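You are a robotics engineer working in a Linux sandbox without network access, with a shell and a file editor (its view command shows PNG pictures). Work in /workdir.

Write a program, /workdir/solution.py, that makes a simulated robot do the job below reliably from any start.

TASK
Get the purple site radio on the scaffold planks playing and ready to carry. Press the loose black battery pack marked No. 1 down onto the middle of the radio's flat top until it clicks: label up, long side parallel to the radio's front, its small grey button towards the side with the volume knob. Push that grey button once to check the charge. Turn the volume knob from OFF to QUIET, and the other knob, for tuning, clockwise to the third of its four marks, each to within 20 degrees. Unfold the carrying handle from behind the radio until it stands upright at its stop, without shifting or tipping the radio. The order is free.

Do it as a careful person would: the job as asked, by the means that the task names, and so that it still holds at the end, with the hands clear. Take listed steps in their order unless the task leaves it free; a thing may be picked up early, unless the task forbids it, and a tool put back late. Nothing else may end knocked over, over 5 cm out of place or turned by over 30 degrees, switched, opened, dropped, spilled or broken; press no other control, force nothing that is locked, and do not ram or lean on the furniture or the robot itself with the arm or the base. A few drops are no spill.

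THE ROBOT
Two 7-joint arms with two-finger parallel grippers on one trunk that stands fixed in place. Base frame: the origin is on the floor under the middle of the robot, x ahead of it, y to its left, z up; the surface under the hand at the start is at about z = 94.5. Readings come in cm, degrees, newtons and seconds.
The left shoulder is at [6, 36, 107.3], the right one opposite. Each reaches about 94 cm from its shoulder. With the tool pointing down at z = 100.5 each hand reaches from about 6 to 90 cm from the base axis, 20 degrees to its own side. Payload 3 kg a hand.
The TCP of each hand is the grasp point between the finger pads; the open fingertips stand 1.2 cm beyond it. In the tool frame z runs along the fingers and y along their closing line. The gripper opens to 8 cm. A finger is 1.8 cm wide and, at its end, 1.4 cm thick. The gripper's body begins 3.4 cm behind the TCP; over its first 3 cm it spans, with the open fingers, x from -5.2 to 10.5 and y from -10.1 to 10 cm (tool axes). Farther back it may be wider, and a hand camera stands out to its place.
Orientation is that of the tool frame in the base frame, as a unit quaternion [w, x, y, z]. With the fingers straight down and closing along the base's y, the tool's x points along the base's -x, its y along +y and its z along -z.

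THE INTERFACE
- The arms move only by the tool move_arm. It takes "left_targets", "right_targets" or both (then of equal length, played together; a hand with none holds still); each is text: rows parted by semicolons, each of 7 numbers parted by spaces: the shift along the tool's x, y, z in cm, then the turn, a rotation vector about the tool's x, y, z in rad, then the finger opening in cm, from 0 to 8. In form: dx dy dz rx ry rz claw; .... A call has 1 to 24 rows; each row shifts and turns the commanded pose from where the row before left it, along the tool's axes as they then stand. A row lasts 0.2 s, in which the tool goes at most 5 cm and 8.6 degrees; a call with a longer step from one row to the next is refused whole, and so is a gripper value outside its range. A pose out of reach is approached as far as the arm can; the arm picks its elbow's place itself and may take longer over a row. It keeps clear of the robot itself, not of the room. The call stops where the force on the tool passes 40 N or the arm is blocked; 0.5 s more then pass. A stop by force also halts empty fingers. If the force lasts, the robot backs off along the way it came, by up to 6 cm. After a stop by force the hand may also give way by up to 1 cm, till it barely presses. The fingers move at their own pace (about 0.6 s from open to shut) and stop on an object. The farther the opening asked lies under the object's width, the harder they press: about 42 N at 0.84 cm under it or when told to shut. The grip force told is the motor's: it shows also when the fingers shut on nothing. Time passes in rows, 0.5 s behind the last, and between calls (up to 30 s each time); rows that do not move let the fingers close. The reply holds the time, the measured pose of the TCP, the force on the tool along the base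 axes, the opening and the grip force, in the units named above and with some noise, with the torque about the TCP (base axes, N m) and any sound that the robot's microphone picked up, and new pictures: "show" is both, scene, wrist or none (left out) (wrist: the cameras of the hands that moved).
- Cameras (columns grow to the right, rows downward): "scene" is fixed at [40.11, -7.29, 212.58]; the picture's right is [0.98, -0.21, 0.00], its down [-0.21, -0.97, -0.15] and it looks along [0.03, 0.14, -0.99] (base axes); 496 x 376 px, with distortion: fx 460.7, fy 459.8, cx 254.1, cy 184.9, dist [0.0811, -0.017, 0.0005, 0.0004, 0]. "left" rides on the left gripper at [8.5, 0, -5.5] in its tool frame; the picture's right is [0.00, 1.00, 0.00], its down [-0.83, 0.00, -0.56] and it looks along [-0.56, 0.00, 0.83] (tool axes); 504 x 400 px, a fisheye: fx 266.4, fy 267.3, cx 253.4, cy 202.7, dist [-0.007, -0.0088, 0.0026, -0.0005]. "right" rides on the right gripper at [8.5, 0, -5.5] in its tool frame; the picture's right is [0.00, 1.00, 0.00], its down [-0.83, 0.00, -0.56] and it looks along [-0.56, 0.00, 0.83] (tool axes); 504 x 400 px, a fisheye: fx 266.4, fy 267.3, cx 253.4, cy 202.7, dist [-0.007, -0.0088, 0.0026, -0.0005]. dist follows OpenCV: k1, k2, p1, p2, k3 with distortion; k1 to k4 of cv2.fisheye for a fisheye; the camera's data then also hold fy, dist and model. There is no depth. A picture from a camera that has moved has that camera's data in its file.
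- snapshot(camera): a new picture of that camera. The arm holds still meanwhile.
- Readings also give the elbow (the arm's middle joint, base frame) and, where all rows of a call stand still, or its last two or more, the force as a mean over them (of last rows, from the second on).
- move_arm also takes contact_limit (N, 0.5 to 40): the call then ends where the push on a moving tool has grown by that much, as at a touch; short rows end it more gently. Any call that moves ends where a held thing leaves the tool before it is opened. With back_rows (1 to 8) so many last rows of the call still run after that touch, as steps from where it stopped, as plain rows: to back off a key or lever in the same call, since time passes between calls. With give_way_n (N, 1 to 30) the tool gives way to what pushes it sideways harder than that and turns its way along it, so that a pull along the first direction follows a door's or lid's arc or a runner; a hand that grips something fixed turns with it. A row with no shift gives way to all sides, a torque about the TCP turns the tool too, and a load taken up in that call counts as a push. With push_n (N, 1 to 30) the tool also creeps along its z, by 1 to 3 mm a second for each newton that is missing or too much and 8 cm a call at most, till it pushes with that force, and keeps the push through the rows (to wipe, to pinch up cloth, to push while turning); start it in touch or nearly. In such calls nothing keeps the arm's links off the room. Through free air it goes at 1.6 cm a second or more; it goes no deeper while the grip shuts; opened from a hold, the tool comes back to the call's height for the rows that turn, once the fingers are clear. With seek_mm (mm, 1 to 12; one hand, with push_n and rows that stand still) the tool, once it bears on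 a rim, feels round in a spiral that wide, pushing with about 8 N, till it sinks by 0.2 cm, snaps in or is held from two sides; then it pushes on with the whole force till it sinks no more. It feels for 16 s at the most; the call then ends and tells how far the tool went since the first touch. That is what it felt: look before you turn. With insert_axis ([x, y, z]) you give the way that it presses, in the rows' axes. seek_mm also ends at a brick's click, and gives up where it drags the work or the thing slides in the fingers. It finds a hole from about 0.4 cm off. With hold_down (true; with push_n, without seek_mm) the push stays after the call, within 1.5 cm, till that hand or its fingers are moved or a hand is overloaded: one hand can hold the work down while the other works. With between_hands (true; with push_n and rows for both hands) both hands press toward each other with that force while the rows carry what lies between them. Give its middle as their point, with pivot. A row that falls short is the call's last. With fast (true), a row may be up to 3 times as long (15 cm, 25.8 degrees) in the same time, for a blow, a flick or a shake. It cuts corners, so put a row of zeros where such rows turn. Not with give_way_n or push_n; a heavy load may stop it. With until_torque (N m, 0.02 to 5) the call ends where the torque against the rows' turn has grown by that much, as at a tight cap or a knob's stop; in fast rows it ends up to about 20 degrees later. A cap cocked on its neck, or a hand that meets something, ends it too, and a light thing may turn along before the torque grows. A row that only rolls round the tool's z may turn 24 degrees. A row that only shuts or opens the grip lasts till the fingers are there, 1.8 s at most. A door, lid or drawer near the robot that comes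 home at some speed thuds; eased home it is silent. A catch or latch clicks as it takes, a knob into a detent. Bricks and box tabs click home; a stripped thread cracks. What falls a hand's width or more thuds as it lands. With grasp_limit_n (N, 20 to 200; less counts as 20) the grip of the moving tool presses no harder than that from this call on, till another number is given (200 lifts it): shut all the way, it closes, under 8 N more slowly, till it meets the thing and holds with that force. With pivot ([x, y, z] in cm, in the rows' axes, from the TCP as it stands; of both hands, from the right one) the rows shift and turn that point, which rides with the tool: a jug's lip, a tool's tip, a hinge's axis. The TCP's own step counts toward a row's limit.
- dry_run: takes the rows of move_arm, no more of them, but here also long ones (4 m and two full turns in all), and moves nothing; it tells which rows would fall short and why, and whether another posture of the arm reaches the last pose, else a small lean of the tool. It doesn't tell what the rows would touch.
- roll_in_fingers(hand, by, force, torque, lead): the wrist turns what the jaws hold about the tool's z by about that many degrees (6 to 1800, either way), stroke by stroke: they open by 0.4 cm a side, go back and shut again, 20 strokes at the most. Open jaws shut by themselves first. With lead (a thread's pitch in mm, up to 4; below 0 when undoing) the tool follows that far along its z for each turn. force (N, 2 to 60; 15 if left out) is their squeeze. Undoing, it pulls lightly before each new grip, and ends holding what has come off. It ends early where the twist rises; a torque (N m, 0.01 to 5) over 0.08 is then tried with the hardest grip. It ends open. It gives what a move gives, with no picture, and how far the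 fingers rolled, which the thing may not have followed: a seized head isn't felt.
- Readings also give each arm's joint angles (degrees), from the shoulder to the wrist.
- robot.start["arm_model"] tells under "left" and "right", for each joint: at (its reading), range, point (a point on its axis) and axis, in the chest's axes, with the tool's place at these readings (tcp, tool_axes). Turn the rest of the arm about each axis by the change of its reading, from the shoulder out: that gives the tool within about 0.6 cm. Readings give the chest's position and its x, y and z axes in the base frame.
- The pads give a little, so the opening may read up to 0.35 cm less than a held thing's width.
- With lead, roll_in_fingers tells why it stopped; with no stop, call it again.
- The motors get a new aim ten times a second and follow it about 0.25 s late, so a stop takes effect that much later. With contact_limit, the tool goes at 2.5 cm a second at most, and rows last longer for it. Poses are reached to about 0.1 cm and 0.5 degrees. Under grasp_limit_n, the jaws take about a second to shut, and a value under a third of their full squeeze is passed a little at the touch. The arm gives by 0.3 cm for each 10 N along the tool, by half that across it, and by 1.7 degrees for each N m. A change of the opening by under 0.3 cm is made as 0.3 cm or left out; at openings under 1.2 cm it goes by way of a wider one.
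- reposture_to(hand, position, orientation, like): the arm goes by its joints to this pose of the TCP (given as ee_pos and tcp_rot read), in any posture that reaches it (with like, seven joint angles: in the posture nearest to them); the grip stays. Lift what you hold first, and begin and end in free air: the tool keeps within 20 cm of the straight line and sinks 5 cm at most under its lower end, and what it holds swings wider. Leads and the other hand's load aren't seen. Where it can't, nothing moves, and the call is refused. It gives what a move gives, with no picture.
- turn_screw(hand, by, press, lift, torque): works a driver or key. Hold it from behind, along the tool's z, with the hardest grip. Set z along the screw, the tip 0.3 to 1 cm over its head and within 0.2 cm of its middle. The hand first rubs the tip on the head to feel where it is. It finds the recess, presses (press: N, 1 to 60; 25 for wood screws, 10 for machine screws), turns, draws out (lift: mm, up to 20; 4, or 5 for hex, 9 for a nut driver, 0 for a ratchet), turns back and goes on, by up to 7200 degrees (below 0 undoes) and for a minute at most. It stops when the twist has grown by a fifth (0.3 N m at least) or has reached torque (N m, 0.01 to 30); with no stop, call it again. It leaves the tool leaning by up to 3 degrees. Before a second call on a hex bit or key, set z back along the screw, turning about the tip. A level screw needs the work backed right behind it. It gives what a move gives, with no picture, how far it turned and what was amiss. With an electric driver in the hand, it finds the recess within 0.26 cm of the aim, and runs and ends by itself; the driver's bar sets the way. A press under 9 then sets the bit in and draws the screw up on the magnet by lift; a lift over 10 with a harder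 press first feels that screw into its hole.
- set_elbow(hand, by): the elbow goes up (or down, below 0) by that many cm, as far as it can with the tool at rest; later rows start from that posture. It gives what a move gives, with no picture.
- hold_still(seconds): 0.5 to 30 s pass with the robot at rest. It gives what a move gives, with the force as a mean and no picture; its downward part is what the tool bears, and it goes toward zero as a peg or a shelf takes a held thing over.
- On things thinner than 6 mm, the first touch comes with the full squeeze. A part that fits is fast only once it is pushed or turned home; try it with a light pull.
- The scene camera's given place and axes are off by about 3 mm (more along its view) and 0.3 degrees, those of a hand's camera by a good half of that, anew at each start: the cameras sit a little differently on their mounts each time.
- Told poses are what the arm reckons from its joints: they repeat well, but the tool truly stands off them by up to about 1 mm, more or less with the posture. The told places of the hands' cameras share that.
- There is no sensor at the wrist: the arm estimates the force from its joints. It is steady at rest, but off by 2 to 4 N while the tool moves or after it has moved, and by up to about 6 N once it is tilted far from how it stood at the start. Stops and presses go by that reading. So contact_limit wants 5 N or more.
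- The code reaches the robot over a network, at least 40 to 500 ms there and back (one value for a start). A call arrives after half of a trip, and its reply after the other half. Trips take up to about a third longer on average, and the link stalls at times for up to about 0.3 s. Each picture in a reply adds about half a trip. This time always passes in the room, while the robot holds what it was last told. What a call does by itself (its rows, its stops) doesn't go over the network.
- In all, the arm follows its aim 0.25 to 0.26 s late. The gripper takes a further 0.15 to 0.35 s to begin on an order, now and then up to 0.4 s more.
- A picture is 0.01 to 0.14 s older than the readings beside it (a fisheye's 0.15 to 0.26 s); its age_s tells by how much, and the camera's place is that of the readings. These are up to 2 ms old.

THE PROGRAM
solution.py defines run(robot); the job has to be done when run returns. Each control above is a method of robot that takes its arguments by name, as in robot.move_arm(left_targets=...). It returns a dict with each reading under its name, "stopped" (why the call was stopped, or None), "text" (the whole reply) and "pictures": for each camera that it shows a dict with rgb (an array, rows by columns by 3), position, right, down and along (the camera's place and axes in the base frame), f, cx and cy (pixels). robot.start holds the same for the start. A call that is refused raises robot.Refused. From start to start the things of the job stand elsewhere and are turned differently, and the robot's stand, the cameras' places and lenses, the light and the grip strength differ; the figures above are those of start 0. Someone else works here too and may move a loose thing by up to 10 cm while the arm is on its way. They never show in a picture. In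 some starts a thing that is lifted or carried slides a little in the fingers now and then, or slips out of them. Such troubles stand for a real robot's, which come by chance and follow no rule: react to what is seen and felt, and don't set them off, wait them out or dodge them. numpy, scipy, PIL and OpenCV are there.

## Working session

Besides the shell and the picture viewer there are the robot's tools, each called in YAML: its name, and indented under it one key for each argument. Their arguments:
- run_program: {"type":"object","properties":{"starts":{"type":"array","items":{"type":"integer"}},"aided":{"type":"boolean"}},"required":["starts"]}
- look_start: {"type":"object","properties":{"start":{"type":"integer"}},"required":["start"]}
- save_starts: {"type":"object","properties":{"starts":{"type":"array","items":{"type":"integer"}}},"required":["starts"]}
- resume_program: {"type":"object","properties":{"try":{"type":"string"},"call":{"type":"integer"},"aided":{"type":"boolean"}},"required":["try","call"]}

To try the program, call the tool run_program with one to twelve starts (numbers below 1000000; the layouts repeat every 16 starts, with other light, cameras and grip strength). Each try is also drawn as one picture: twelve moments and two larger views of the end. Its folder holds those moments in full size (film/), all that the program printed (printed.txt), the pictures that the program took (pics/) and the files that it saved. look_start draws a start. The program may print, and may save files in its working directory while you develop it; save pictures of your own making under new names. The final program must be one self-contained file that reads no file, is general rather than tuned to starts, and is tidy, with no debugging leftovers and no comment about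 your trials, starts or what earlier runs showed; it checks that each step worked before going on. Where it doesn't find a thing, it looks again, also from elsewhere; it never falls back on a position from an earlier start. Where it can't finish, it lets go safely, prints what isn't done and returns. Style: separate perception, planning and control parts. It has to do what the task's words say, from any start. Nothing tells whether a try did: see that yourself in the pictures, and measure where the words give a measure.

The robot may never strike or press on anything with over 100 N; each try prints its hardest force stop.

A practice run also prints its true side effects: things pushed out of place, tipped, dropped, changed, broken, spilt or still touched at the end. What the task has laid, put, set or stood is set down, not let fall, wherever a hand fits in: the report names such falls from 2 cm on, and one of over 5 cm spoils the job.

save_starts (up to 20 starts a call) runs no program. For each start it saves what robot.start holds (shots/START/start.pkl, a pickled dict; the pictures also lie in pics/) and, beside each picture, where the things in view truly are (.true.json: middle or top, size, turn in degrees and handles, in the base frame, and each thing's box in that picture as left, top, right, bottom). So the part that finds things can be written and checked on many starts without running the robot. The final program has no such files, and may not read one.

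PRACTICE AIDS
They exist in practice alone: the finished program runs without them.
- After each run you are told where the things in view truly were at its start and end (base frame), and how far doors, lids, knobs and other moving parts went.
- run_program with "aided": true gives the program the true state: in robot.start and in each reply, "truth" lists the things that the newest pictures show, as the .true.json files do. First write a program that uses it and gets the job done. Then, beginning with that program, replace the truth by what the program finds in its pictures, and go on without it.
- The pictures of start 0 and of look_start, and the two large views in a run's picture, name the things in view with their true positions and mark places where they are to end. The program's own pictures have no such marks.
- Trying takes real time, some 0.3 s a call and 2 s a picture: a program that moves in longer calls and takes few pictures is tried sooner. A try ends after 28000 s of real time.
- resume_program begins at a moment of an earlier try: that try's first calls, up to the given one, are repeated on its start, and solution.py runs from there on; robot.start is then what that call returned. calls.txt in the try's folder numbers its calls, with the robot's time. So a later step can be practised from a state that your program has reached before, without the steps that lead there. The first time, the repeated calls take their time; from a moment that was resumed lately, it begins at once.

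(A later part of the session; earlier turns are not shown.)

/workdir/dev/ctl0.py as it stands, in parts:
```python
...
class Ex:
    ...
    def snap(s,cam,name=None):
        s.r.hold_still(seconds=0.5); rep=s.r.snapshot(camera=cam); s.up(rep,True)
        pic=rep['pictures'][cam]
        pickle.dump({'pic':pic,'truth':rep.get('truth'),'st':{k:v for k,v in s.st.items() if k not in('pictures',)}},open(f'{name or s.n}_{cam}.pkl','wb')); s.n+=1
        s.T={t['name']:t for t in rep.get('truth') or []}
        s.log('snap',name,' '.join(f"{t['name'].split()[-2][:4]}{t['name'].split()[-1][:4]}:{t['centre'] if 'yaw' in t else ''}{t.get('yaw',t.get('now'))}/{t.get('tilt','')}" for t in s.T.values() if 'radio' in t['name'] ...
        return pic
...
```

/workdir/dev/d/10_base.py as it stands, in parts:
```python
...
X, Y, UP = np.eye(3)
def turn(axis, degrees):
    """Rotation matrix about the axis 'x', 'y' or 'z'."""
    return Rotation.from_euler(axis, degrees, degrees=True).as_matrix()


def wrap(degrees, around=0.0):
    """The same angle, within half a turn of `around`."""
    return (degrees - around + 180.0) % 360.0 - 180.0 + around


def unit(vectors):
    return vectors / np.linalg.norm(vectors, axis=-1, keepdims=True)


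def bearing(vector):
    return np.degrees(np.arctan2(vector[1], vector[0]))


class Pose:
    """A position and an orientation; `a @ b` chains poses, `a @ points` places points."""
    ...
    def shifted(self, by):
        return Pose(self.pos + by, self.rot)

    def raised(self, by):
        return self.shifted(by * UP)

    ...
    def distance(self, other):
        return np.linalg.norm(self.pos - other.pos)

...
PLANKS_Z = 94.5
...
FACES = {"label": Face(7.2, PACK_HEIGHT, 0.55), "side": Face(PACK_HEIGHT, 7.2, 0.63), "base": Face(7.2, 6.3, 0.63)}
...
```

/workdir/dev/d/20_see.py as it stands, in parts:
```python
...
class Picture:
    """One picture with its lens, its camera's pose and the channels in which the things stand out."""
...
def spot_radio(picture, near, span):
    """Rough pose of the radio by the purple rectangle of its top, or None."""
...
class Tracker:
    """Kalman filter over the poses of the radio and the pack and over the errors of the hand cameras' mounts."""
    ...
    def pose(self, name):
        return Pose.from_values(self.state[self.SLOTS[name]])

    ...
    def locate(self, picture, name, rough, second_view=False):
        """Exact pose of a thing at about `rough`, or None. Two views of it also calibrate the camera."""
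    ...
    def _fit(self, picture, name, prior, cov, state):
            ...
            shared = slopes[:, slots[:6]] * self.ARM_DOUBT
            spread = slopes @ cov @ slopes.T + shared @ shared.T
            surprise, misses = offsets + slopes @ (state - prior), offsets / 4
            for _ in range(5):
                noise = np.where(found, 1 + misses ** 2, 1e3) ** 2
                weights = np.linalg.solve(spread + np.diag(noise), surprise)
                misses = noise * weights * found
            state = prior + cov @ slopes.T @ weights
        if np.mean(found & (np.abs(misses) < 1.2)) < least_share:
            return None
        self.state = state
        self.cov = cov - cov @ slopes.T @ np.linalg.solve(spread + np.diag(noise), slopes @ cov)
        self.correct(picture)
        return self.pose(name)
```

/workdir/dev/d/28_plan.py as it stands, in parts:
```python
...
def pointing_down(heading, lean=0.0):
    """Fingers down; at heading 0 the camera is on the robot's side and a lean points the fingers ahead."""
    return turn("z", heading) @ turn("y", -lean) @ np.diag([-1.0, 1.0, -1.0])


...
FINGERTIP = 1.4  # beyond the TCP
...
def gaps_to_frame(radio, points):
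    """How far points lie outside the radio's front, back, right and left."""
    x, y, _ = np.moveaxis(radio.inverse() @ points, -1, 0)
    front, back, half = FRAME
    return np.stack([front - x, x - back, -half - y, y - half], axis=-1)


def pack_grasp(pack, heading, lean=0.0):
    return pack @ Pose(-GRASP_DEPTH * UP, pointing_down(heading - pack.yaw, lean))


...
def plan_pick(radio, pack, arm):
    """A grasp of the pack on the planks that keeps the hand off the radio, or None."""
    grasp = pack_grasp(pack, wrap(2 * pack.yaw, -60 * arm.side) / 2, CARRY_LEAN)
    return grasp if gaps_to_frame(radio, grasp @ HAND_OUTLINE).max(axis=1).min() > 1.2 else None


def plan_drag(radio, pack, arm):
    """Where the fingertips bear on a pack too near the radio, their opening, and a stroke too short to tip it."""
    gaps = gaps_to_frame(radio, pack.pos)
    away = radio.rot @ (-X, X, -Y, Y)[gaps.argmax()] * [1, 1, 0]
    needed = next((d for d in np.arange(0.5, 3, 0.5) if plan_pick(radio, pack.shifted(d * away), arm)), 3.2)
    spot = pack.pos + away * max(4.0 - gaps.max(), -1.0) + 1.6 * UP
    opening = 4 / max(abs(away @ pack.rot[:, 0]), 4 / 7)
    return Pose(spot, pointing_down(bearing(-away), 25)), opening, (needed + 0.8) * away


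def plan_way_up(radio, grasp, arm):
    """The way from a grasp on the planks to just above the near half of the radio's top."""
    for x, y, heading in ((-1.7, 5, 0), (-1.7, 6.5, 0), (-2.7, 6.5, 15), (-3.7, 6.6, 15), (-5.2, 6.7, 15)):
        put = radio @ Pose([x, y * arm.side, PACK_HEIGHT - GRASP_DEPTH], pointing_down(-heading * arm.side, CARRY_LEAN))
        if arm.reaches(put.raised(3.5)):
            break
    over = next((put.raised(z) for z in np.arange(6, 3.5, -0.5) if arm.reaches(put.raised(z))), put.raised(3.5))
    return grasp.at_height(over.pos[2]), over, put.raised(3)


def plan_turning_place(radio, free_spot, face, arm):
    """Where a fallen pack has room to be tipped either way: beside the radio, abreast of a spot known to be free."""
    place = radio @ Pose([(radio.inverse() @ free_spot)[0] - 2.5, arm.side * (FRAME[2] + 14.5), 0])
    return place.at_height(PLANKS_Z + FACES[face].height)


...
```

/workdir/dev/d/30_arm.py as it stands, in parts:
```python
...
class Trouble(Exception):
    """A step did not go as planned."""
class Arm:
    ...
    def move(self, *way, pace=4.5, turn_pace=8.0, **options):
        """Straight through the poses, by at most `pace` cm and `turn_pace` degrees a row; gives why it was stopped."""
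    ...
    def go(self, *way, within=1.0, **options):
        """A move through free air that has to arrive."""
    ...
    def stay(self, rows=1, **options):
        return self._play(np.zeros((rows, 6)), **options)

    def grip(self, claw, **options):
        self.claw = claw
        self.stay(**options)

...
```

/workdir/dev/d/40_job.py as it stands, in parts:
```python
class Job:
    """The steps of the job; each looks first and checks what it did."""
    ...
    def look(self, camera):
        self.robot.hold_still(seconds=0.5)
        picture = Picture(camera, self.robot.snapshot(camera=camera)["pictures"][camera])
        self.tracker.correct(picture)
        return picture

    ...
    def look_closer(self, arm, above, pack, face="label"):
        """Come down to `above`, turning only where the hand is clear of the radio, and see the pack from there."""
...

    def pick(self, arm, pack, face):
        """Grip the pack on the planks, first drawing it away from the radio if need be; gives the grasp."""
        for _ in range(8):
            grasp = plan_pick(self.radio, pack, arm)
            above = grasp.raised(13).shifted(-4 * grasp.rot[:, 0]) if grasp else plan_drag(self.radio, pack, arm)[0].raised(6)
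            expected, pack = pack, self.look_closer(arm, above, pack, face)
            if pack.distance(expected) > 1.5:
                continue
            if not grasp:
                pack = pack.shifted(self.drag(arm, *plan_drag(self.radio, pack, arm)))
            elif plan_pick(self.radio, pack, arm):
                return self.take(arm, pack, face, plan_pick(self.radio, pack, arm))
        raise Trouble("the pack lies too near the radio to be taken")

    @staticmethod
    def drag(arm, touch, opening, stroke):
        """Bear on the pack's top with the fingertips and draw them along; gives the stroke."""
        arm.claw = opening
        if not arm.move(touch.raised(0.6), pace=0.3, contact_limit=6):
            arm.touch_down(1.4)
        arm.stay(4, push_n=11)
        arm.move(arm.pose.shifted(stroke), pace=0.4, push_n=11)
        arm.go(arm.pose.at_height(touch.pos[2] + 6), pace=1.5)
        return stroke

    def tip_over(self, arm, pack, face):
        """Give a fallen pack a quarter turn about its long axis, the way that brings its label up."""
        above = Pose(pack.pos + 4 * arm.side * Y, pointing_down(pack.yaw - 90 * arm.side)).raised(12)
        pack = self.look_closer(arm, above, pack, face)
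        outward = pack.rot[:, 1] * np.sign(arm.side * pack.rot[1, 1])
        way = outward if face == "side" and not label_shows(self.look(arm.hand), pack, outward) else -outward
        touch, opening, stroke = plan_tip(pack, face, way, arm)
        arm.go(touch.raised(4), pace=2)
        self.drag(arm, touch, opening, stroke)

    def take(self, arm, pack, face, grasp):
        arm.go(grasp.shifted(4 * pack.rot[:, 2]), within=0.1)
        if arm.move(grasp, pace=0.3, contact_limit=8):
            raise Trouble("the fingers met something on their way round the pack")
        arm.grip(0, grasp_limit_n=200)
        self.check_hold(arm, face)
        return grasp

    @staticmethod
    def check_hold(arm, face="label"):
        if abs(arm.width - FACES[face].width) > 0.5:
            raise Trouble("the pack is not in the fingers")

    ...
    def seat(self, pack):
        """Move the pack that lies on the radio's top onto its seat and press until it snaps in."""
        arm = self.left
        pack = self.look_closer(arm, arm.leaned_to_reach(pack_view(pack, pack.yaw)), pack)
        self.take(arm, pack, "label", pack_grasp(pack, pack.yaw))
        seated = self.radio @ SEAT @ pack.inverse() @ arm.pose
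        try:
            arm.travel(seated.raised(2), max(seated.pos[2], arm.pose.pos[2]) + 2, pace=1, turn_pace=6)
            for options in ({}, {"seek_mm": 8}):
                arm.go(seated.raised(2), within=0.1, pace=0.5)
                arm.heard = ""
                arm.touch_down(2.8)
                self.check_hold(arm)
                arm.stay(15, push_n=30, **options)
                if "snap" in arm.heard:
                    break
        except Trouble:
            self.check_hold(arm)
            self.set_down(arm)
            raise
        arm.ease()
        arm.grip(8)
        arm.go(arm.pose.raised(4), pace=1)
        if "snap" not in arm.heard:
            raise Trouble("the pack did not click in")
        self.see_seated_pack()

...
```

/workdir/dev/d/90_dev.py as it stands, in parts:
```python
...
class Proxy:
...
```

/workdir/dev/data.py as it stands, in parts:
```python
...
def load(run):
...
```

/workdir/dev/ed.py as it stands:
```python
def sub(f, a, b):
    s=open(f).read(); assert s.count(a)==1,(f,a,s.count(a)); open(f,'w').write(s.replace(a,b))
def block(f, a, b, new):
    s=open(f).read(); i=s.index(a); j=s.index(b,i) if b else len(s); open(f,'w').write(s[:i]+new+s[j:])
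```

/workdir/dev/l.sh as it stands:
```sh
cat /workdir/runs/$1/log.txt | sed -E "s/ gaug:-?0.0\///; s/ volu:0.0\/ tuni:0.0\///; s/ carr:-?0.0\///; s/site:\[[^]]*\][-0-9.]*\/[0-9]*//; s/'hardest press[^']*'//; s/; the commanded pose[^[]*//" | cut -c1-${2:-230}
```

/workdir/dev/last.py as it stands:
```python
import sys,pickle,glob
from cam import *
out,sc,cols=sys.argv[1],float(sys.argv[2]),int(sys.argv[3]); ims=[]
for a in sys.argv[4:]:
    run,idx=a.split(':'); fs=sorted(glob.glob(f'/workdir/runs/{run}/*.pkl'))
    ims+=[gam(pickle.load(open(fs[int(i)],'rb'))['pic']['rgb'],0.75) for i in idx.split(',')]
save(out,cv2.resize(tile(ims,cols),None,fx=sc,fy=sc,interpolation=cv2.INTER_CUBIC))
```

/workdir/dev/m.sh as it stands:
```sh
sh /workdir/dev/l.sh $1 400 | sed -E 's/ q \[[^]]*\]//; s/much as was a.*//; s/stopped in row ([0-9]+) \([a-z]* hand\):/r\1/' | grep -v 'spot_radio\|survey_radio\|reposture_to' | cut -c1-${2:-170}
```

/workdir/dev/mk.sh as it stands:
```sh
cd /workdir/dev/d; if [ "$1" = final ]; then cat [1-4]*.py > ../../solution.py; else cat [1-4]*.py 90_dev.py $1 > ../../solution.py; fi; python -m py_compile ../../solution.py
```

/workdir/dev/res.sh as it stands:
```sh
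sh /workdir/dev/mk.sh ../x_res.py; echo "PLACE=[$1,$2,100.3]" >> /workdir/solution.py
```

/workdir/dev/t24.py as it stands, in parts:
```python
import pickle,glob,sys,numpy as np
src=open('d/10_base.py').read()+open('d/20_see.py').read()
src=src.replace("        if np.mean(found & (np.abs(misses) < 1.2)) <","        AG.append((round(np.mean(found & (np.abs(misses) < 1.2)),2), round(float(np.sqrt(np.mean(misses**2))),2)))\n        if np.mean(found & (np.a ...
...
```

View /tmp/a.png

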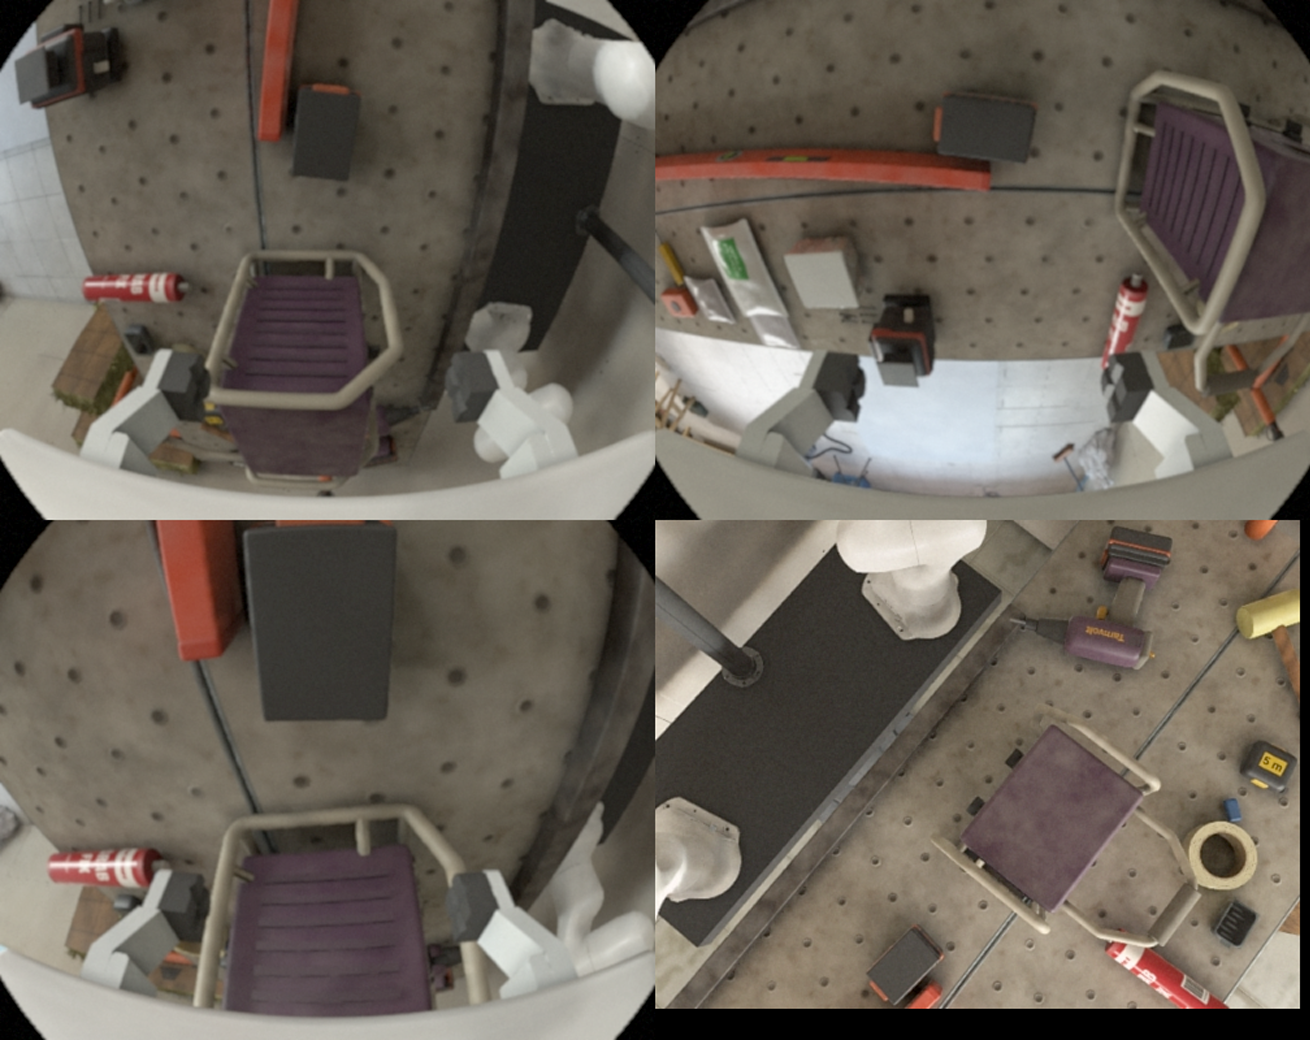

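```bash
cd /workdir/dev/d; python - <<'E'
exec(open('../ed.py').read())
block('28_plan.py','def plan_drag(','def plan_way_up(','''def plan_drag(radio, pack, arm, goal=None):
    """Where the fingertips bear on the pack, their opening, and a short stroke: to `goal`, or away from the radio."""
    gaps = gaps_to_frame(radio, pack.pos)
    away = radio.rot @ (-X, X, -Y, Y)[gaps.argmax()] * [1, 1, 0]
    needed = next((d for d in np.arange(0.5, 3, 0.5) if plan_pick(radio, pack.shifted(d * away), arm)), 3.2)
    stroke = 3 * unit((goal.pos - pack.pos) * [1, 1, 0]) if goal else (needed + 0.8) * away
    spot = pack.pos + away * max(4.0 - gaps.max(), 0.0 if goal else -1.0) + 1.6 * UP
    opening = 4 / max(abs(away @ pack.rot[:, 0]), 4 / 7)
    return Pose(spot, pointing_down(bearing(-away), 25)), opening, stroke


''')
block('40_job.py','    def pick(','    @staticmethod\n    def drag(','''    def pick(self, arm, pack, face):
        """Grip the pack on the planks, first drawing it clear of whatever is in the way; gives the grasp."""
        goal = None
        for _ in range(8):
            grasp = None if goal else plan_pick(self.radio, pack, arm)
            above = grasp.raised(13).shifted(-4 * grasp.rot[:, 0]) if grasp else plan_drag(self.radio, pack, arm)[0].raised(6)
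            expected, pack = pack, self.look_closer(arm, above, pack, face)
            if pack.distance(expected) > 1.5:
                continue
            if not grasp:
                pack, goal = pack.shifted(self.drag(arm, *plan_drag(self.radio, pack, arm, goal))), None
            elif grasp := plan_pick(self.radio, pack, arm):
                if self.take(arm, pack, face, grasp):
                    return grasp
                goal = plan_turning_place(self.radio, self.pack_place.pos, face, arm)
        raise Trouble("the pack is hemmed in")

''')
block('40_job.py','    def take(','    @staticmethod\n    def check_hold(','''    def take(self, arm, pack, face, grasp):
        """Put the fingers round the pack and shut them; gives False if they meet something on their way."""
        before = grasp.shifted(4 * pack.rot[:, 2])
        arm.go(before, within=0.1)
        if arm.move(grasp, pace=0.3, contact_limit=8):
            arm.go(before, pace=1)
            return False
        arm.grip(0, grasp_limit_n=200)
        self.check_hold(arm, face)
        return True

''')
sub('40_job.py','''        self.take(arm, pack, "label", pack_grasp(pack, pack.yaw))
''','''        if not self.take(arm, pack, "label", pack_grasp(pack, pack.yaw)):
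            raise Trouble("the fingers met something on their way round the pack")
''')
E
cd ..; sh res.sh 48 -13
```

```text
(no output)
```

resume_program:
  try: "026_start220"
  call: 61
  aided: true

```text
start 220: the program ran to its end; ended at 930 s after 406 calls; force stops 0; side effects: none; picture: runs/031_start220/film.png
truly, at the start (base frame, cm): site radio middle [53.0, 11.0, 108.3], turned -90.0 degrees; battery gauge button middle [46.0, -13.0, 100.7], slid to -0.0 (shut 0.0, open 0.3); radio volume knob middle [44.9, 16.0, 108.0], turned to 0.0 degrees (shut 0.0, open 180.0); radio tuning knob middle [44.9, 6.0, 108.0], turned to 0.0 degrees (shut 0.0, open 210.0); radio carrying handle middle [72.6, 11.0, 118.8], turned to -0.0 degrees (shut 0.0, open 90.0)
truly, at the end (base frame, cm): site radio middle [53.0, 11.0, 108.3], turned -90.0 degrees; battery gauge button middle [51.9, 13.0, 127.0], slid to -0.0 (shut 0.0, open 0.3); radio volume knob middle [44.9, 16.0, 108.0], turned to 0.0 degrees (shut 0.0, open 180.0); radio tuning knob middle [44.9, 6.0, 108.0], turned to 0.0 degrees (shut 0.0, open 210.0); radio carrying handle middle [72.6, 11.0, 118.8], turned to -0.0 degrees (shut 0.0, open 90.0); screw gun bit middle [28.2, 37.8, 98.2], turned to -0.2 degrees (shut 0.0, open 360.0); battery pack middle [51.9, 11.0, 123.6], turned -90.0 degrees
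truly, parts that move: battery gauge button slides from 0 (shut) to 3 (open) mm: -0 at the start, -0 to -0 on the way, -0 at the end; radio volume knob turns from 0 (shut) to 180 (open) degrees: 0 at the start, 0 to 0 on the way, 0 at the end; radio tuning knob turns from 0 (shut) to 210 (open) degrees: 0 at the start, 0 to 0 on the way, 0 at the end; radio carrying handle turns from 0 (shut) to 90 (open) degrees: -0 at the start, -0 to -0 on the way, -0 at the end; screw gun bit turns from 0 (shut) to 360 (open) degrees: -0.2 at the start, -0.2 to -0.2 on the way, -0.2 at the end; laser pendulum switch turns from 0 (shut) to 60 (open) degrees: -0 at the start, -0 to -0 on the way, -0 at the end
None
```

resume_program:
  try: "026_start217"
  call: 62
  aided: true

```text
start 217: the program ran to its end; ended at 188 s after 49 calls; force stops 0; side effects: none; picture: runs/032_start217/film.png
truly, at the start (base frame, cm): site radio middle [52.7, 11.0, 108.3], turned -90.0 degrees; battery gauge button middle [51.0, -13.0, 100.7], slid to -0.0 (shut 0.0, open 0.3); radio volume knob middle [44.6, 16.0, 108.0], turned to 0.0 degrees (shut 0.0, open 180.0); radio tuning knob middle [44.6, 6.0, 108.0], turned to 0.0 degrees (shut 0.0, open 210.0); radio carrying handle middle [72.3, 11.0, 118.8], turned to -0.0 degrees (shut 0.0, open 90.0)
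truly, at the end (base frame, cm): site radio middle [52.7, 11.0, 108.3], turned -90.0 degrees; battery gauge button middle [51.6, 13.0, 127.0], slid to -0.0 (shut 0.0, open 0.3); radio volume knob middle [44.6, 16.0, 108.0], turned to 0.0 degrees (shut 0.0, open 180.0); radio tuning knob middle [44.6, 6.0, 108.0], turned to 0.0 degrees (shut 0.0, open 210.0); radio carrying handle middle [72.3, 11.0, 118.8], turned to -0.0 degrees (shut 0.0, open 90.0); screw gun bit middle [33.2, 37.8, 98.2], turned to -0.2 degrees (shut 0.0, open 360.0); battery pack middle [51.6, 11.0, 123.6], turned -90.0 degrees
truly, parts that move: battery gauge button slides from 0 (shut) to 3 (open) mm: -0 at the start, -0 to -0 on the way, -0 at the end; radio volume knob turns from 0 (shut) to 180 (open) degrees: 0 at the start, 0 to 0 on the way, 0 at the end; radio tuning knob turns from 0 (shut) to 210 (open) degrees: 0 at the start, 0 to 0 on the way, 0 at the end; radio carrying handle turns from 0 (shut) to 90 (open) degrees: -0 at the start, -0 to -0 on the way, -0 at the end; screw gun bit turns from 0 (shut) to 360 (open) degrees: -0.2 at the start, -0.2 to -0.2 on the way, -0.2 at the end; laser pendulum switch turns from 0 (shut) to 60 (open) degrees: -0 at the start, -0 to -0 on the way, -0 at the end
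None
```

resume_program:
  try: "026_start208"
  call: 100
  aided: true

```text
start 208: the program ran to its end; ended at 328 s after 75 calls; force stops 0; side effects: none; picture: runs/033_start208/film.png
truly, at the start (base frame, cm): site radio middle [54.3, 11.0, 108.3], turned -90.0 degrees; battery gauge button middle [51.0, -13.0, 100.7], slid to -0.0 (shut 0.0, open 0.3); radio volume knob middle [46.2, 16.0, 108.0], turned to 0.0 degrees (shut 0.0, open 180.0); radio tuning knob middle [46.2, 6.0, 108.0], turned to 0.0 degrees (shut 0.0, open 210.0); radio carrying handle middle [73.9, 11.0, 118.8], turned to -0.0 degrees (shut 0.0, open 90.0)
truly, at the end (base frame, cm): site radio middle [54.3, 11.1, 108.3], turned -90.0 degrees; battery gauge button middle [53.2, 13.1, 127.0], slid to -0.0 (shut 0.0, open 0.3); radio volume knob middle [46.2, 16.1, 108.0], turned to 0.0 degrees (shut 0.0, open 180.0); radio tuning knob middle [46.2, 6.1, 108.0], turned to 0.0 degrees (shut 0.0, open 210.0); radio carrying handle middle [73.9, 11.0, 118.8], turned to -0.0 degrees (shut 0.0, open 90.0); screw gun bit middle [33.2, 37.8, 98.2], turned to -0.2 degrees (shut 0.0, open 360.0)
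truly, parts that move: battery gauge button slides from 0 (shut) to 3 (open) mm: -0 at the start, -0 to -0 on the way, -0 at the end; radio volume knob turns from 0 (shut) to 180 (open) degrees: 0 at the start, 0 to 0 on the way, 0 at the end; radio tuning knob turns from 0 (shut) to 210 (open) degrees: 0 at the start, 0 to 0 on the way, 0 at the end; radio carrying handle turns from 0 (shut) to 90 (open) degrees: -0 at the start, -0 to -0 on the way, -0 at the end; screw gun bit turns from 0 (shut) to 360 (open) degrees: -0.2 at the start, -0.2 to -0.2 on the way, -0.2 at the end; bit case lid turns from 0 (shut) to 120 (open) degrees: -0 at the start, -0 to -0 on the way, -0 at the end
None
```

```bash
cd /workdir/dev; for r in 031_start220 033_start208; do echo == $r; sh m.sh $r | grep 'TROUBLE\|heard\|snap.*batt\|shows\|REFUSED\|reach\|left the' | awk '{k=$0; sub(/^#[0-9]+ snap [0-9]+ /,"",k); if (k!=p) print; p=k}' | cut -c1-170; done
```

```text
== 031_start220
#26 snap 7 right see_pack  batt:[51.1, -21.3, 97.8]-97.0/176
#51 snap 11 right see_pack  batt:[50.6, -20.8, 97.8]-89.0/176
#71 snap 13 right see_pack  batt:[45.6, -17.1, 97.8]179.0/176
#76 r 17 {'push_n': 11} > 259.4 [45.62, -8.27, 99.23] F [-0.2, -2.3, 1.6] w 4.0  ['heard: click']
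#85 snap 15 right see_pack  batt:[45.0, -17.7, 97.8]-179.0/176
#112 snap 18 right see_pack  batt:[45.8, -17.1, 97.8]-177.0/176
#117 r 17 {'push_n': 11} > 342.6 [45.4, -8.5, 98.77] F [0.2, -2.1, 0.2] w 4.0  ['heard: click']
#125 snap 20 right see_pack  batt:[45.1, -17.7, 97.8]-176.0/176
#151 snap 23 right see_pack  batt:[45.8, -17.1, 97.8]-180.0/176
#156 r 17 {'push_n': 11} > 422.5 [45.67, -8.29, 98.67] F [-0.5, -0.5, 0.0] w 4.0  ['heard: click']
#165 snap 25 right see_pack  batt:[45.1, -17.7, 97.8]-178.0/176
#191 snap 28 right see_pack  batt:[45.9, -17.1, 97.8]-179.0/176
#204 snap 30 right see_pack  batt:[45.3, -10.3, 98.1]-176.0/90
#221 snap 33 right see_pack  batt:[45.4, -13.6, 98.1]-175.0/90
#231 snap 34 right see_pack  batt:[45.5, -14.8, 98.1]-175.0/90
#250 snap 35 right see_pack  batt:[45.8, -17.2, 98.1]-180.0/90
#252 snap 36 right tip_over  batt:[45.8, -17.2, 98.1]-180.0/90
    label_shows True
#266 snap 38 right see_pack  batt:[45.9, -18.1, 98.1]179.0/90
#279 r 6  > 674.7 [45.52, -17.11, 106.99] F [-0.5, -2.0, 0.5] w 0.61 r4 the held thing left the tool
TROUBLE the right hand did not get where it was sent (r4 the held thing left the tool
TROUBLE the pack is not in the fingers
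#298 snap 45 right see_pack  batt:[45.4, -19.2, 98.1]-172.0/90
#322 snap 48 right see_pack  batt:[45.8, -17.2, 98.1]-180.0/90
#324 snap 49 right tip_over  batt:[45.8, -17.2, 98.1]-180.0/90
    label_shows True
#337 snap 51 right see_pack  batt:[45.8, -12.8, 97.4]-180.0/0
#355 snap 54 right see_pack  batt:[45.8, -14.2, 97.4]-179.0/0
#379 snap 56 left see_pack  batt:[52.3, 6.0, 123.6]-180.0/0
#392 l 15 {'push_n': 30} > 908.3 [51.88, 11.06, 124.75] F [-2.9, -1.5, 23.4] w 7.2  ['heard: snap']
#404 snap 58 left see_pack  batt:[51.9, 11.0, 123.6]-90.0/0
== 033_start208
#11 snap 2 right search_pictures  batt:[56.8, 1.3, 124.5]36.0/8
#15 snap 3 left search_pictures  batt:[56.8, 1.3, 124.5]36.0/8
#32 snap 8 right search_pictures  batt:[56.8, 1.3, 124.5]36.0/8
#36 snap 9 left search_pictures  batt:[56.8, 1.3, 124.5]36.0/8
#49 snap 13 left see_pack  batt:[56.8, 1.3, 124.5]36.0/8
#63 l 15 {'push_n': 30} > 309.1 [53.08, 11.16, 124.9] F [-3.4, 1.5, 23.7] w 7.21  ['heard: snap']
#73 snap 15 left see_pack  batt:[53.2, 11.1, 123.6]-90.0/0
```

```bash
cd /workdir/dev; sh l.sh 033_start208 120 | grep -v '^#[0-9]* [lr] ' | head -34; python last.py /tmp/a.png 1.0 3 033_start208:0,1,2,3,4,5
```

```text
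#4 snap 0 scene search_pictures 
    spot_radio <[ 55.4  10.4 120.7] 0.0>
#7 snap 1 left survey_radio  batt:[56.8, 1.3, 124.5]36.0/8
    spot_radio <[ 55.38  10.8  120.7 ] 3.0>
    locate None
#11 snap 2 right search_pictures  batt:[56.8, 1.3, 124.5]36.0/8
    spot_radio None
#15 snap 3 left search_pictures  batt:[56.8, 1.3, 124.5]36.0/8
    spot_radio <[ 53.8  10.4 120.7] 0.0>
#18 snap 4 left survey_radio  batt:[56.8, 1.3, 124.5]36.0/8
    spot_radio <[ 55.38  10.88 120.7 ] 3.0>
    locate <[ 55.6   11.09 120.71] 0.4>
#21 snap 5 left survey_radio  batt:[56.8, 1.3, 124.5]36.0/8
    spot_radio <[ 55.8   11.26 120.7 ] -3.0>
    locate <[ 55.61  11.1  120.7 ] 0.3>
#25 snap 6 scene search_pictures 
    spot_radio <[ 55.4  10.4 120.7] 0.0>
#28 snap 7 left survey_radio  batt:[56.8, 1.3, 124.5]36.0/8
    spot_radio <[ 55.38  10.8  120.7 ] 3.0>
    locate None
#32 snap 8 right search_pictures  batt:[56.8, 1.3, 124.5]36.0/8
    spot_radio None
#36 snap 9 left search_pictures  batt:[56.8, 1.3, 124.5]36.0/8
    spot_radio <[ 51.52  10.55 120.7 ] -12.0>
#39 snap 10 left survey_radio  batt:[56.8, 1.3, 124.5]36.0/8
    spot_radio <[ 54.73  10.79 120.7 ] -3.0>
    locate <[ 55.56  11.1  120.73] 0.2>
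#42 snap 11 left survey_radio  batt:[56.8, 1.3, 124.5]36.0/8
    spot_radio <[ 55.93  10.79 120.7 ] 0.0>
    locate <[ 55.59  11.08 120.7 ] 0.1>
#46 snap 12 scene search_pictures 
    spot_pack 0.72 <[ 57.39   8.18 100.3 ] 36.0>
    spot_pack 0.88 <[ 56.6    1.84 126.5 ] 34.0>
    spot_pack 0.36 <[ 33.18 -23.38 101.7 ] -82.0>
```

View /tmp/a.png

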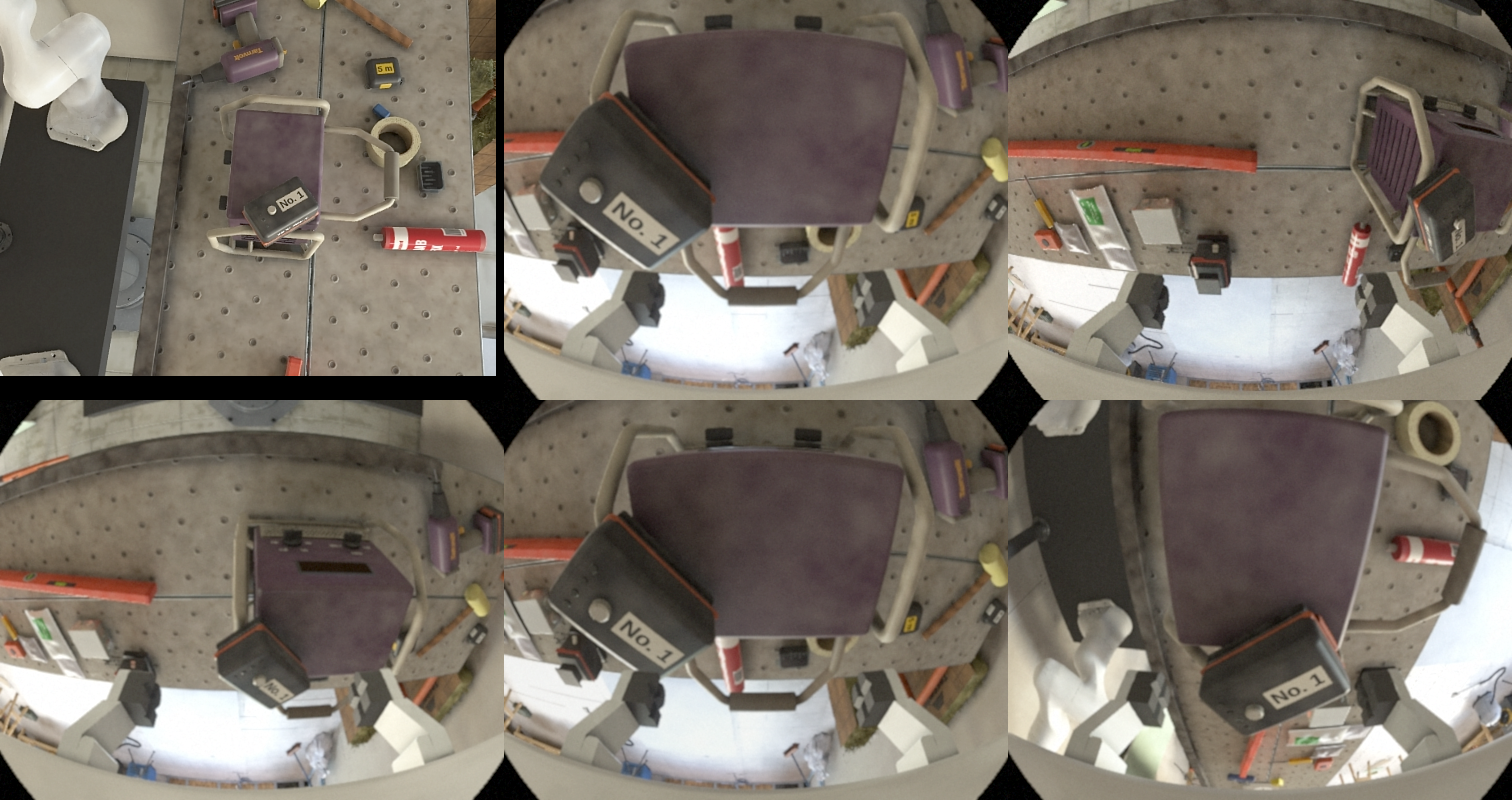

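```bash
cd /workdir/dev; cat > t25.py <<'E'
import pickle,glob,sys,numpy as np
from multiprocessing import Pool
src=open('d/10_base.py').read()+open('d/20_see.py').read()
src=src.replace("        if np.mean(found & (np.abs(misses) < 1.2)) <","        AG.append((np.mean(found & (np.abs(misses) < 1.2)),state[12:18].copy()))\n        if np.mean(found & (np.abs(misses) < 1.2)) <")
exec(src); AG=[]
cv2.setNumThreads(1)
np.set_printoptions(precision=2,suppress=True,legacy='1.25')
def one(f):
    d=pickle.load(open(f,'rb')); t=next((t for t in d['truth'] or [] if t['name']=='site radio'),None)
    if not t: return []
    p=Picture('left',d['pic']); c=np.array([*t['centre'][:2],120.7])+turn('z',t['yaw']+90)@[1.3,0,0]
    q=spot_radio(p,c,12); out=[]
    if not q: return [(f,'none',0,0)]
    for k,s in (('spot',q),('off',q.shifted([2.5,0,0])),('off',q.shifted([0,2.5,0])),('off',q.shifted([-2,-2,0]))):
        AG.clear(); Tracker().locate(p,'radio',s)
        if AG: out.append((f[8:],k,AG[0][0],np.linalg.norm(AG[0][1][:2]-c[:2])))
    return out
fs=sorted(glob.glob('../runs/0[23][0-9]*/*surveyradio*.pkl'))[::2]+sorted(glob.glob('../runs/033*/*surveyradio*.pkl'))
with Pool(2) as P: R=sum(P.map(one,fs,8),[])
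print(len(fs),[r for r in R if r[1]=='none'])
for nm,A in (('good',[r[2] for r in R if r[1]=='spot' and r[3]<0.6]),('bad',[r[2] for r in R if r[3]>=0.6])): print(nm,len(A),np.percentile(A,[0,1,5,25,50,75,95,100]))
print([r for r in R if r[1]=='spot' and (r[3]>=0.6 or r[2]<0.5)])
E
python t25.py
cd d; python - <<'E'
exec(open('../ed.py').read())
sub('40_job.py','def drag(arm, touch, opening, stroke):','def drag(arm, touch, opening, stroke, push=11, pace=0.4):')
sub('40_job.py','''        arm.stay(4, push_n=11)
        arm.move(arm.pose.shifted(stroke), pace=0.4, push_n=11)
''','''        arm.stay(4, push_n=push)
        arm.move(arm.pose.shifted(stroke), pace=pace, push_n=push)
''')
sub('40_job.py','self.drag(arm, touch, opening, stroke)\n','self.drag(arm, touch, opening, stroke, push=20, pace=0.28)\n')
E
cd ..; sh res.sh 48 -13
```

```text
94 []
good 94 [0.4  0.4  0.55 0.6  0.65 0.73 0.82 0.88]
bad 261 [0.   0.   0.02 0.14 0.26 0.35 0.42 0.63]
[('033_start208/01_surveyradio_left.pkl', 'spot', 0.39823008849557523, 0.3755481181075928), ('033_start208/01_surveyradio_left.pkl', 'spot', 0.39823008849557523, 0.3755481181075928), ('033_start208/07_surveyradio_left.pkl', 'spot', 0.40707964601769914, 0.1916698072791178)]
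```

resume_program:
  try: "026_start220"
  call: 61
  aided: true

```text
start 220: the program ran to its end; ended at 1200 s after 528 calls; force stops 0; side effects: battery tipped; picture: runs/034_start220/film.png
truly, at the start (base frame, cm): site radio middle [53.0, 11.0, 108.3], turned -90.0 degrees; battery gauge button middle [46.0, -13.0, 100.7], slid to -0.0 (shut 0.0, open 0.3); radio volume knob middle [44.9, 16.0, 108.0], turned to 0.0 degrees (shut 0.0, open 180.0); radio tuning knob middle [44.9, 6.0, 108.0], turned to 0.0 degrees (shut 0.0, open 210.0); radio carrying handle middle [72.6, 11.0, 118.8], turned to -0.0 degrees (shut 0.0, open 90.0)
truly, at the end (base frame, cm): site radio middle [53.0, 11.0, 108.3], turned -90.0 degrees; radio volume knob middle [44.9, 16.0, 108.0], turned to 0.0 degrees (shut 0.0, open 180.0); radio tuning knob middle [44.9, 6.0, 108.0], turned to 0.0 degrees (shut 0.0, open 210.0); radio carrying handle middle [72.6, 11.0, 118.8], turned to -0.0 degrees (shut 0.0, open 90.0); screw gun bit middle [28.2, 37.8, 98.2], turned to -0.2 degrees (shut 0.0, open 360.0)
truly, parts that move: battery gauge button slides from 0 (shut) to 3 (open) mm: -0 at the start, -0 to -0 on the way, -0 at the end; radio volume knob turns from 0 (shut) to 180 (open) degrees: 0 at the start, 0 to 0 on the way, 0 at the end; radio tuning knob turns from 0 (shut) to 210 (open) degrees: 0 at the start, 0 to 0 on the way, 0 at the end; radio carrying handle turns from 0 (shut) to 90 (open) degrees: -0 at the start, -0 to -0 on the way, -0 at the end; screw gun bit turns from 0 (shut) to 360 (open) degrees: -0.2 at the start, -0.2 to -0.2 on the way, -0.2 at the end; laser pendulum switch turns from 0 (shut) to 60 (open) degrees: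 -0 at the start, -0 to -0 on the way, -0 at the end
the pack does not come to lie on the radio
```

```bash
cd /workdir/dev; cat > k.sh <<'E'
for r in "$@"; do echo == $r; sh /workdir/dev/m.sh $r | grep 'TROUBLE\|heard\|snap.*batt\|shows\|REFUSED\|reach\|left the\|_n.: 20}\|force on\|blocked\|None' | grep -v grasp_limit | awk '{k=$0; sub(/^#[0-9]+ snap [0-9]+ /,"",k); if (k!=p) print; p=k}' | cut -c1-170; done
E
sh k.sh 034_start220
```

```text
== 034_start220
#26 snap 7 right see_pack  batt:[51.1, -21.3, 97.8]-97.0/176
#51 snap 11 right see_pack  batt:[50.3, -20.8, 97.8]-88.0/176
#74 snap 13 right see_pack  batt:[45.4, -17.2, 97.8]180.0/176
#78 r 4 {'push_n': 20} > 257.0 [45.77, -14.66, 101.95] F [3.2, 3.8, 17.2] w 4.06  
#79 r 24 {'push_n': 20} > 262.6 [45.34, -8.49, 98.93] F [-0.6, -1.7, 1.1] w 4.0  ['heard: click']
#88 snap 15 right see_pack  batt:[44.5, -18.5, 97.8]-178.0/176
#113 snap 18 right see_pack  batt:[45.8, -17.1, 97.8]-180.0/176
#117 r 4 {'push_n': 20} > 339.2 [46.18, -14.46, 101.91] F [1.6, 3.3, 17.6] w 4.06  
#118 r 24 {'push_n': 20} > 344.8 [45.72, -8.19, 98.56] F [-1.2, -0.2, 1.8] w 4.0  ['heard: click']
#126 snap 20 right see_pack  batt:[44.8, -18.6, 97.8]-177.0/176
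#152 snap 23 right see_pack  batt:[45.7, -17.1, 97.8]-179.0/176
#156 r 4 {'push_n': 20} > 422.0 [46.04, -14.54, 101.9] F [1.9, 3.7, 17.2] w 4.06  
#157 r 24 {'push_n': 20} > 427.6 [45.38, -8.39, 98.96] F [0.7, -1.0, 2.3] w 4.0  ['heard: click']
#166 snap 25 right see_pack  batt:[45.0, -18.3, 97.8]-175.0/176
#192 snap 28 right see_pack  batt:[45.9, -17.1, 97.8]-177.0/176
#196 r 4 {'push_n': 20} > 505.9 [46.13, -14.42, 101.91] F [1.6, 2.8, 17.4] w 4.06  
#197 r 24 {'push_n': 20} > 511.4 [45.23, -8.32, 98.15] F [0.2, -0.9, -0.4] w 4.0  ['heard: click']
#205 snap 30 right see_pack  batt:[45.1, -18.9, 97.8]-173.0/176
#233 snap 33 right see_pack  batt:[45.8, -17.1, 97.8]-179.0/176
#237 r 4 {'push_n': 20} > 589.5 [46.02, -14.54, 101.91] F [2.6, 2.9, 17.8] w 4.06  
#238 r 24 {'push_n': 20} > 595.0 [45.37, -8.29, 99.22] F [0.7, -1.2, 1.5] w 4.0  ['heard: click']
#247 snap 35 right see_pack  batt:[45.1, -18.1, 97.8]-176.0/176
#273 snap 38 right see_pack  batt:[45.9, -17.1, 97.8]-177.0/176
#277 r 4 {'push_n': 20} > 672.6 [45.99, -14.51, 101.9] F [2.5, 1.7, 17.7] w 4.06  
#278 r 24 {'push_n': 20} > 678.1 [45.12, -8.36, 98.83] F [0.0, -2.4, 1.4] w 4.0  ['heard: click']
TROUBLE the pack does not come to lie on the radio
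#296 snap 43 right see_pack  batt:[45.2, -18.7, 97.8]-172.0/176
#323 snap 46 right see_pack  batt:[45.8, -17.1, 97.8]-180.0/176
#327 r 4 {'push_n': 20} > 772.4 [46.07, -14.39, 101.9] F [1.5, 3.6, 19.2] w 4.06  
#328 r 24 {'push_n': 20} > 778.0 [45.7, -8.22, 98.41] F [-0.3, -1.0, -0.1] w 4.0  ['heard: click']
#337 snap 48 right see_pack  batt:[45.0, -18.5, 97.8]-176.0/176
#361 snap 51 right see_pack  batt:[45.6, -17.1, 97.8]-179.0/176
#365 r 4 {'push_n': 20} > 854.3 [45.9, -14.39, 101.9] F [1.3, 3.5, 18.0] w 4.06  
#366 r 24 {'push_n': 20} > 859.9 [45.21, -8.24, 98.62] F [0.0, -0.3, -0.7] w 4.0  ['heard: click']
#374 snap 53 right see_pack  batt:[44.8, -18.6, 97.8]-174.0/176
#400 snap 56 right see_pack  batt:[45.8, -17.2, 97.8]-178.0/176
#404 r 4 {'push_n': 20} > 935.8 [46.04, -14.64, 101.93] F [2.5, 1.6, 17.0] w 4.06  
#405 r 24 {'push_n': 20} > 941.4 [45.38, -8.46, 99.23] F [-0.1, -2.1, 0.3] w 4.0  ['heard: click']
#414 snap 58 right see_pack  batt:[44.8, -18.3, 97.8]-174.0/176
#442 snap 61 right see_pack  batt:[45.7, -17.1, 97.8]-179.0/176
#446 r 4 {'push_n': 20} > 1021.0 [45.97, -14.5, 101.94] F [2.7, 4.2, 18.0] w 4.06  
#447 r 24 {'push_n': 20} > 1026.6 [45.3, -8.36, 98.95] F [-0.3, -1.9, 1.9] w 4.0  ['heard: click']
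#455 snap 63 right see_pack  batt:[44.7, -18.4, 97.8]-175.0/176
#481 snap 66 right see_pack  batt:[45.7, -17.1, 97.8]-179.0/176
#485 r 4 {'push_n': 20} > 1103.5 [46.05, -14.56, 101.94] F [3.1, 3.2, 18.8] w 4.06  
#486 r 24 {'push_n': 20} > 1109.2 [45.4, -8.3, 99.1] F [0.4, -1.4, 1.2] w 4.0  ['heard: click']
#495 snap 68 right see_pack  batt:[44.9, -18.4, 97.8]-175.0/176
#520 snap 71 right see_pack  batt:[45.8, -17.2, 97.8]-180.0/176
#524 r 4 {'push_n': 20} > 1185.5 [46.14, -14.54, 101.87] F [1.4, 2.3, 17.2] w 4.04  
#525 r 24 {'push_n': 20} > 1191.1 [45.63, -8.36, 98.42] F [-0.9, -2.6, 0.3] w 4.0  ['heard: click']
TROUBLE the pack does not come to lie on the radio
```

```bash
cd /workdir/dev; grep -n "" ../runs/034_start220/calls.txt | sed -n '128,140p' | cut -c1-120; cat > x_tip.py <<'E'

def run(robot):
    robot.start['arm_model'] = {h: {'point': [[6, 36 * s, 0]]} for h, s in (('left', 1), ('right', -1))}
    job = Job(Proxy(robot)); arm = job.right; arm.claw = 8
    c = np.array([45.5, -17.1, 100])
    for rep in range(REPS):
      for name, (push, pace, inset, lean) in VARIANTS.items():
        for k in range(2):
            arm.go(Pose([c[0], c[1] - 4, 113], pointing_down(90))); job.look('right')
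            t = job.robot.T['battery pack']; c = np.array(t['centre'])
            face = 'base' if t['tilt'] > 150 else 'side' if t['tilt'] > 60 else 'label'
            if k == 1 and face == 'base': break
            yaw = wrap(2 * t['yaw']) / 2
            way = turn('z', yaw) @ Y * (1 if face == 'base' else -1)
            if face == 'side': push, pace, inset, lean = SIDE
            top = Pose([*c[:2], PLANKS_Z + FACES[face].height])
            touch = Pose(top.pos + way * (FACES[face].width / 2 - inset) + FINGERTIP * UP, pointing_down(yaw + 90, lean))
            arm.go(touch.raised(4), pace=2)
            job.drag(arm, touch, 4.0, 6.8 * way, push, pace)
            arm.go(Pose([c[0], c[1] - 4, 113], pointing_down(90))); job.look('right')
            t2 = job.robot.T['battery pack']
            print(name, face, t['tilt'], '->', t2['tilt'], np.round(np.array(t2['centre']) - c, 1), t2['centre'], t2['yaw'], flush=True)
            c = np.array(t2['centre'])
            if c[1] > -8 or abs(c[0] - 45.5) > 5: return
REPS = 2
SIDE = (11, 0.4, 0.7, 0)
VARIANTS = {'p7': (7, 0.4, 0.7, 0), 'in1.5': (11, 0.4, 1.5, 0), 'fast': (11, 1.2, 0.9, 0), 'p7in1.3': (7, 0.4, 1.3, 0), 'leanback': (11, 0.4, 0.9, -20)}
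E
sh mk.sh ../x_tip.py; sh l.sh 034_start220 100 | grep -n '^#7[1-6] '
```

```text
128:128 233.0 s move_arm
129:129 235.1 s move_arm
130:130 236.9 s move_arm
131:131 241.7 s move_arm
132:132 244.6 s move_arm
133:133 246.0 s move_arm
134:134 247.3 s hold_still
135:135 247.5 s snapshot
136:136 249.6 s move_arm
137:137 252.8 s move_arm
138:138 255.4 s move_arm
139:139 257.0 s move_arm
140:140 262.6 s move_arm
78:#71 r 11  > 244.6 [45.46, -21.32, 112.87] F [-0.8, 0.2, 0.7] w 8.0 q [87, -46, -53, 133, -35, 81, -3
79:#72 r 3  > 246.0 [45.48, -21.18, 112.8] F [-0.9, 0.1, 0.5] w 8.0 q [87, -45, -53, 133, -35, 81, -39]
80:#74 snap 13 right see_pack  batt:[45.4, -17.2, 97.8]180.0/176
82:#75 r 5  > 249.6 [45.57, -14.89, 106.24] F [-0.5, 0.0, 0.8] w 8.0 q [98, -38, -62, 136, -36, 69, -36
83:#76 r 12 {'contact_limit': 6} > 252.8 [45.58, -14.96, 102.71] F [-0.1, 1.9, 0.7] w 4.0 q [99, -36, -
```

resume_program:
  try: "034_start220"
  call: 133
  aided: true

```text
start 220: the program ran to its end; ended at 499 s after 159 calls; force stops 0; side effects: battery tipped; picture: runs/035_start220/film.png
truly, at the start (base frame, cm): site radio middle [53.0, 11.0, 108.3], turned -90.0 degrees; battery gauge button middle [46.0, -13.0, 100.7], slid to -0.0 (shut 0.0, open 0.3); radio volume knob middle [44.9, 16.0, 108.0], turned to 0.0 degrees (shut 0.0, open 180.0); radio tuning knob middle [44.9, 6.0, 108.0], turned to 0.0 degrees (shut 0.0, open 210.0); radio carrying handle middle [72.6, 11.0, 118.8], turned to -0.0 degrees (shut 0.0, open 90.0)
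truly, at the end (base frame, cm): site radio middle [53.0, 11.4, 108.3], turned -91.0 degrees; radio volume knob middle [45.0, 16.6, 108.0], turned to 0.0 degrees (shut 0.0, open 180.0); radio tuning knob middle [44.8, 6.6, 108.0], turned to 0.0 degrees (shut 0.0, open 210.0); radio carrying handle middle [72.6, 10.9, 118.8], turned to -0.0 degrees (shut 0.0, open 90.0); battery pack middle [41.8, -19.6, 97.8], turned -174.0 degrees; screw gun bit middle [28.2, 37.8, 98.2], turned to -0.2 degrees (shut 0.0, open 360.0)
truly, parts that move: battery gauge button slides from 0 (shut) to 3 (open) mm: -0 at the start, -0 to 3 on the way, 3 at the end; radio volume knob turns from 0 (shut) to 180 (open) degrees: 0 at the start, 0 to 0 on the way, 0 at the end; radio tuning knob turns from 0 (shut) to 210 (open) degrees: 0 at the start, 0 to 0 on the way, 0 at the end; radio carrying handle turns from 0 (shut) to 90 (open) degrees: -0 at the start, -0 to -0 on the way, -0 at the end; screw gun bit turns from 0 (shut) to 360 (open) degrees: -0.2 at the start, -0.2 to -0.2 on the way, -0.2 at the end; laser pendulum switch turns from 0 (shut) to 60 (open) degrees: -0 at the start, -0 to -0 on the way, -0 at the end
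p7 base 176 -> 176 [-0.2 -0.2  0. ] [45.2, -17.4, 97.8] 179.0
in1.5 base 176 -> 176 [-0.6 -0.5  0. ] [44.6, -17.9, 97.8] 180.0
fast base 176 -> 176 [-0.1 -0.1  0. ] [44.5, -18.0, 97.8] -180.0
p7in1.3 base 176 -> 176 [-0.3 -0.2  0. ] [44.2, -18.2, 97.8] -180.0
leanback base 176 -> 176 [-0.6 -0.8  0. ] [43.6, -19.0, 97.8] -177.0
p7 base 176 -> 176 [-0.3 -0.2  0. ] [43.3, -19.2, 97.8] -176.0
in1.5 base 176 -> 176 [-0.7 -0.9  0. ] [42.6, -20.1, 97.8] -174.0
fast base 176 -> 176 [-0.2 -0.2  0. ] [42.4, -20.3, 97.8] -174.0
p7in1.3 base 176 -> 176 [-0.2 -0.2  0. ] [42.2, -20.5, 97.8] -174.0
leanback base 176 -> 90 [-0.7  6.5  0.3] [41.5, -14.0, 98.1] -174.0
leanback side 90 -> 176 [ 0.3 -5.6 -0.3] [41.8, -19.6, 97.8] -174.0
```

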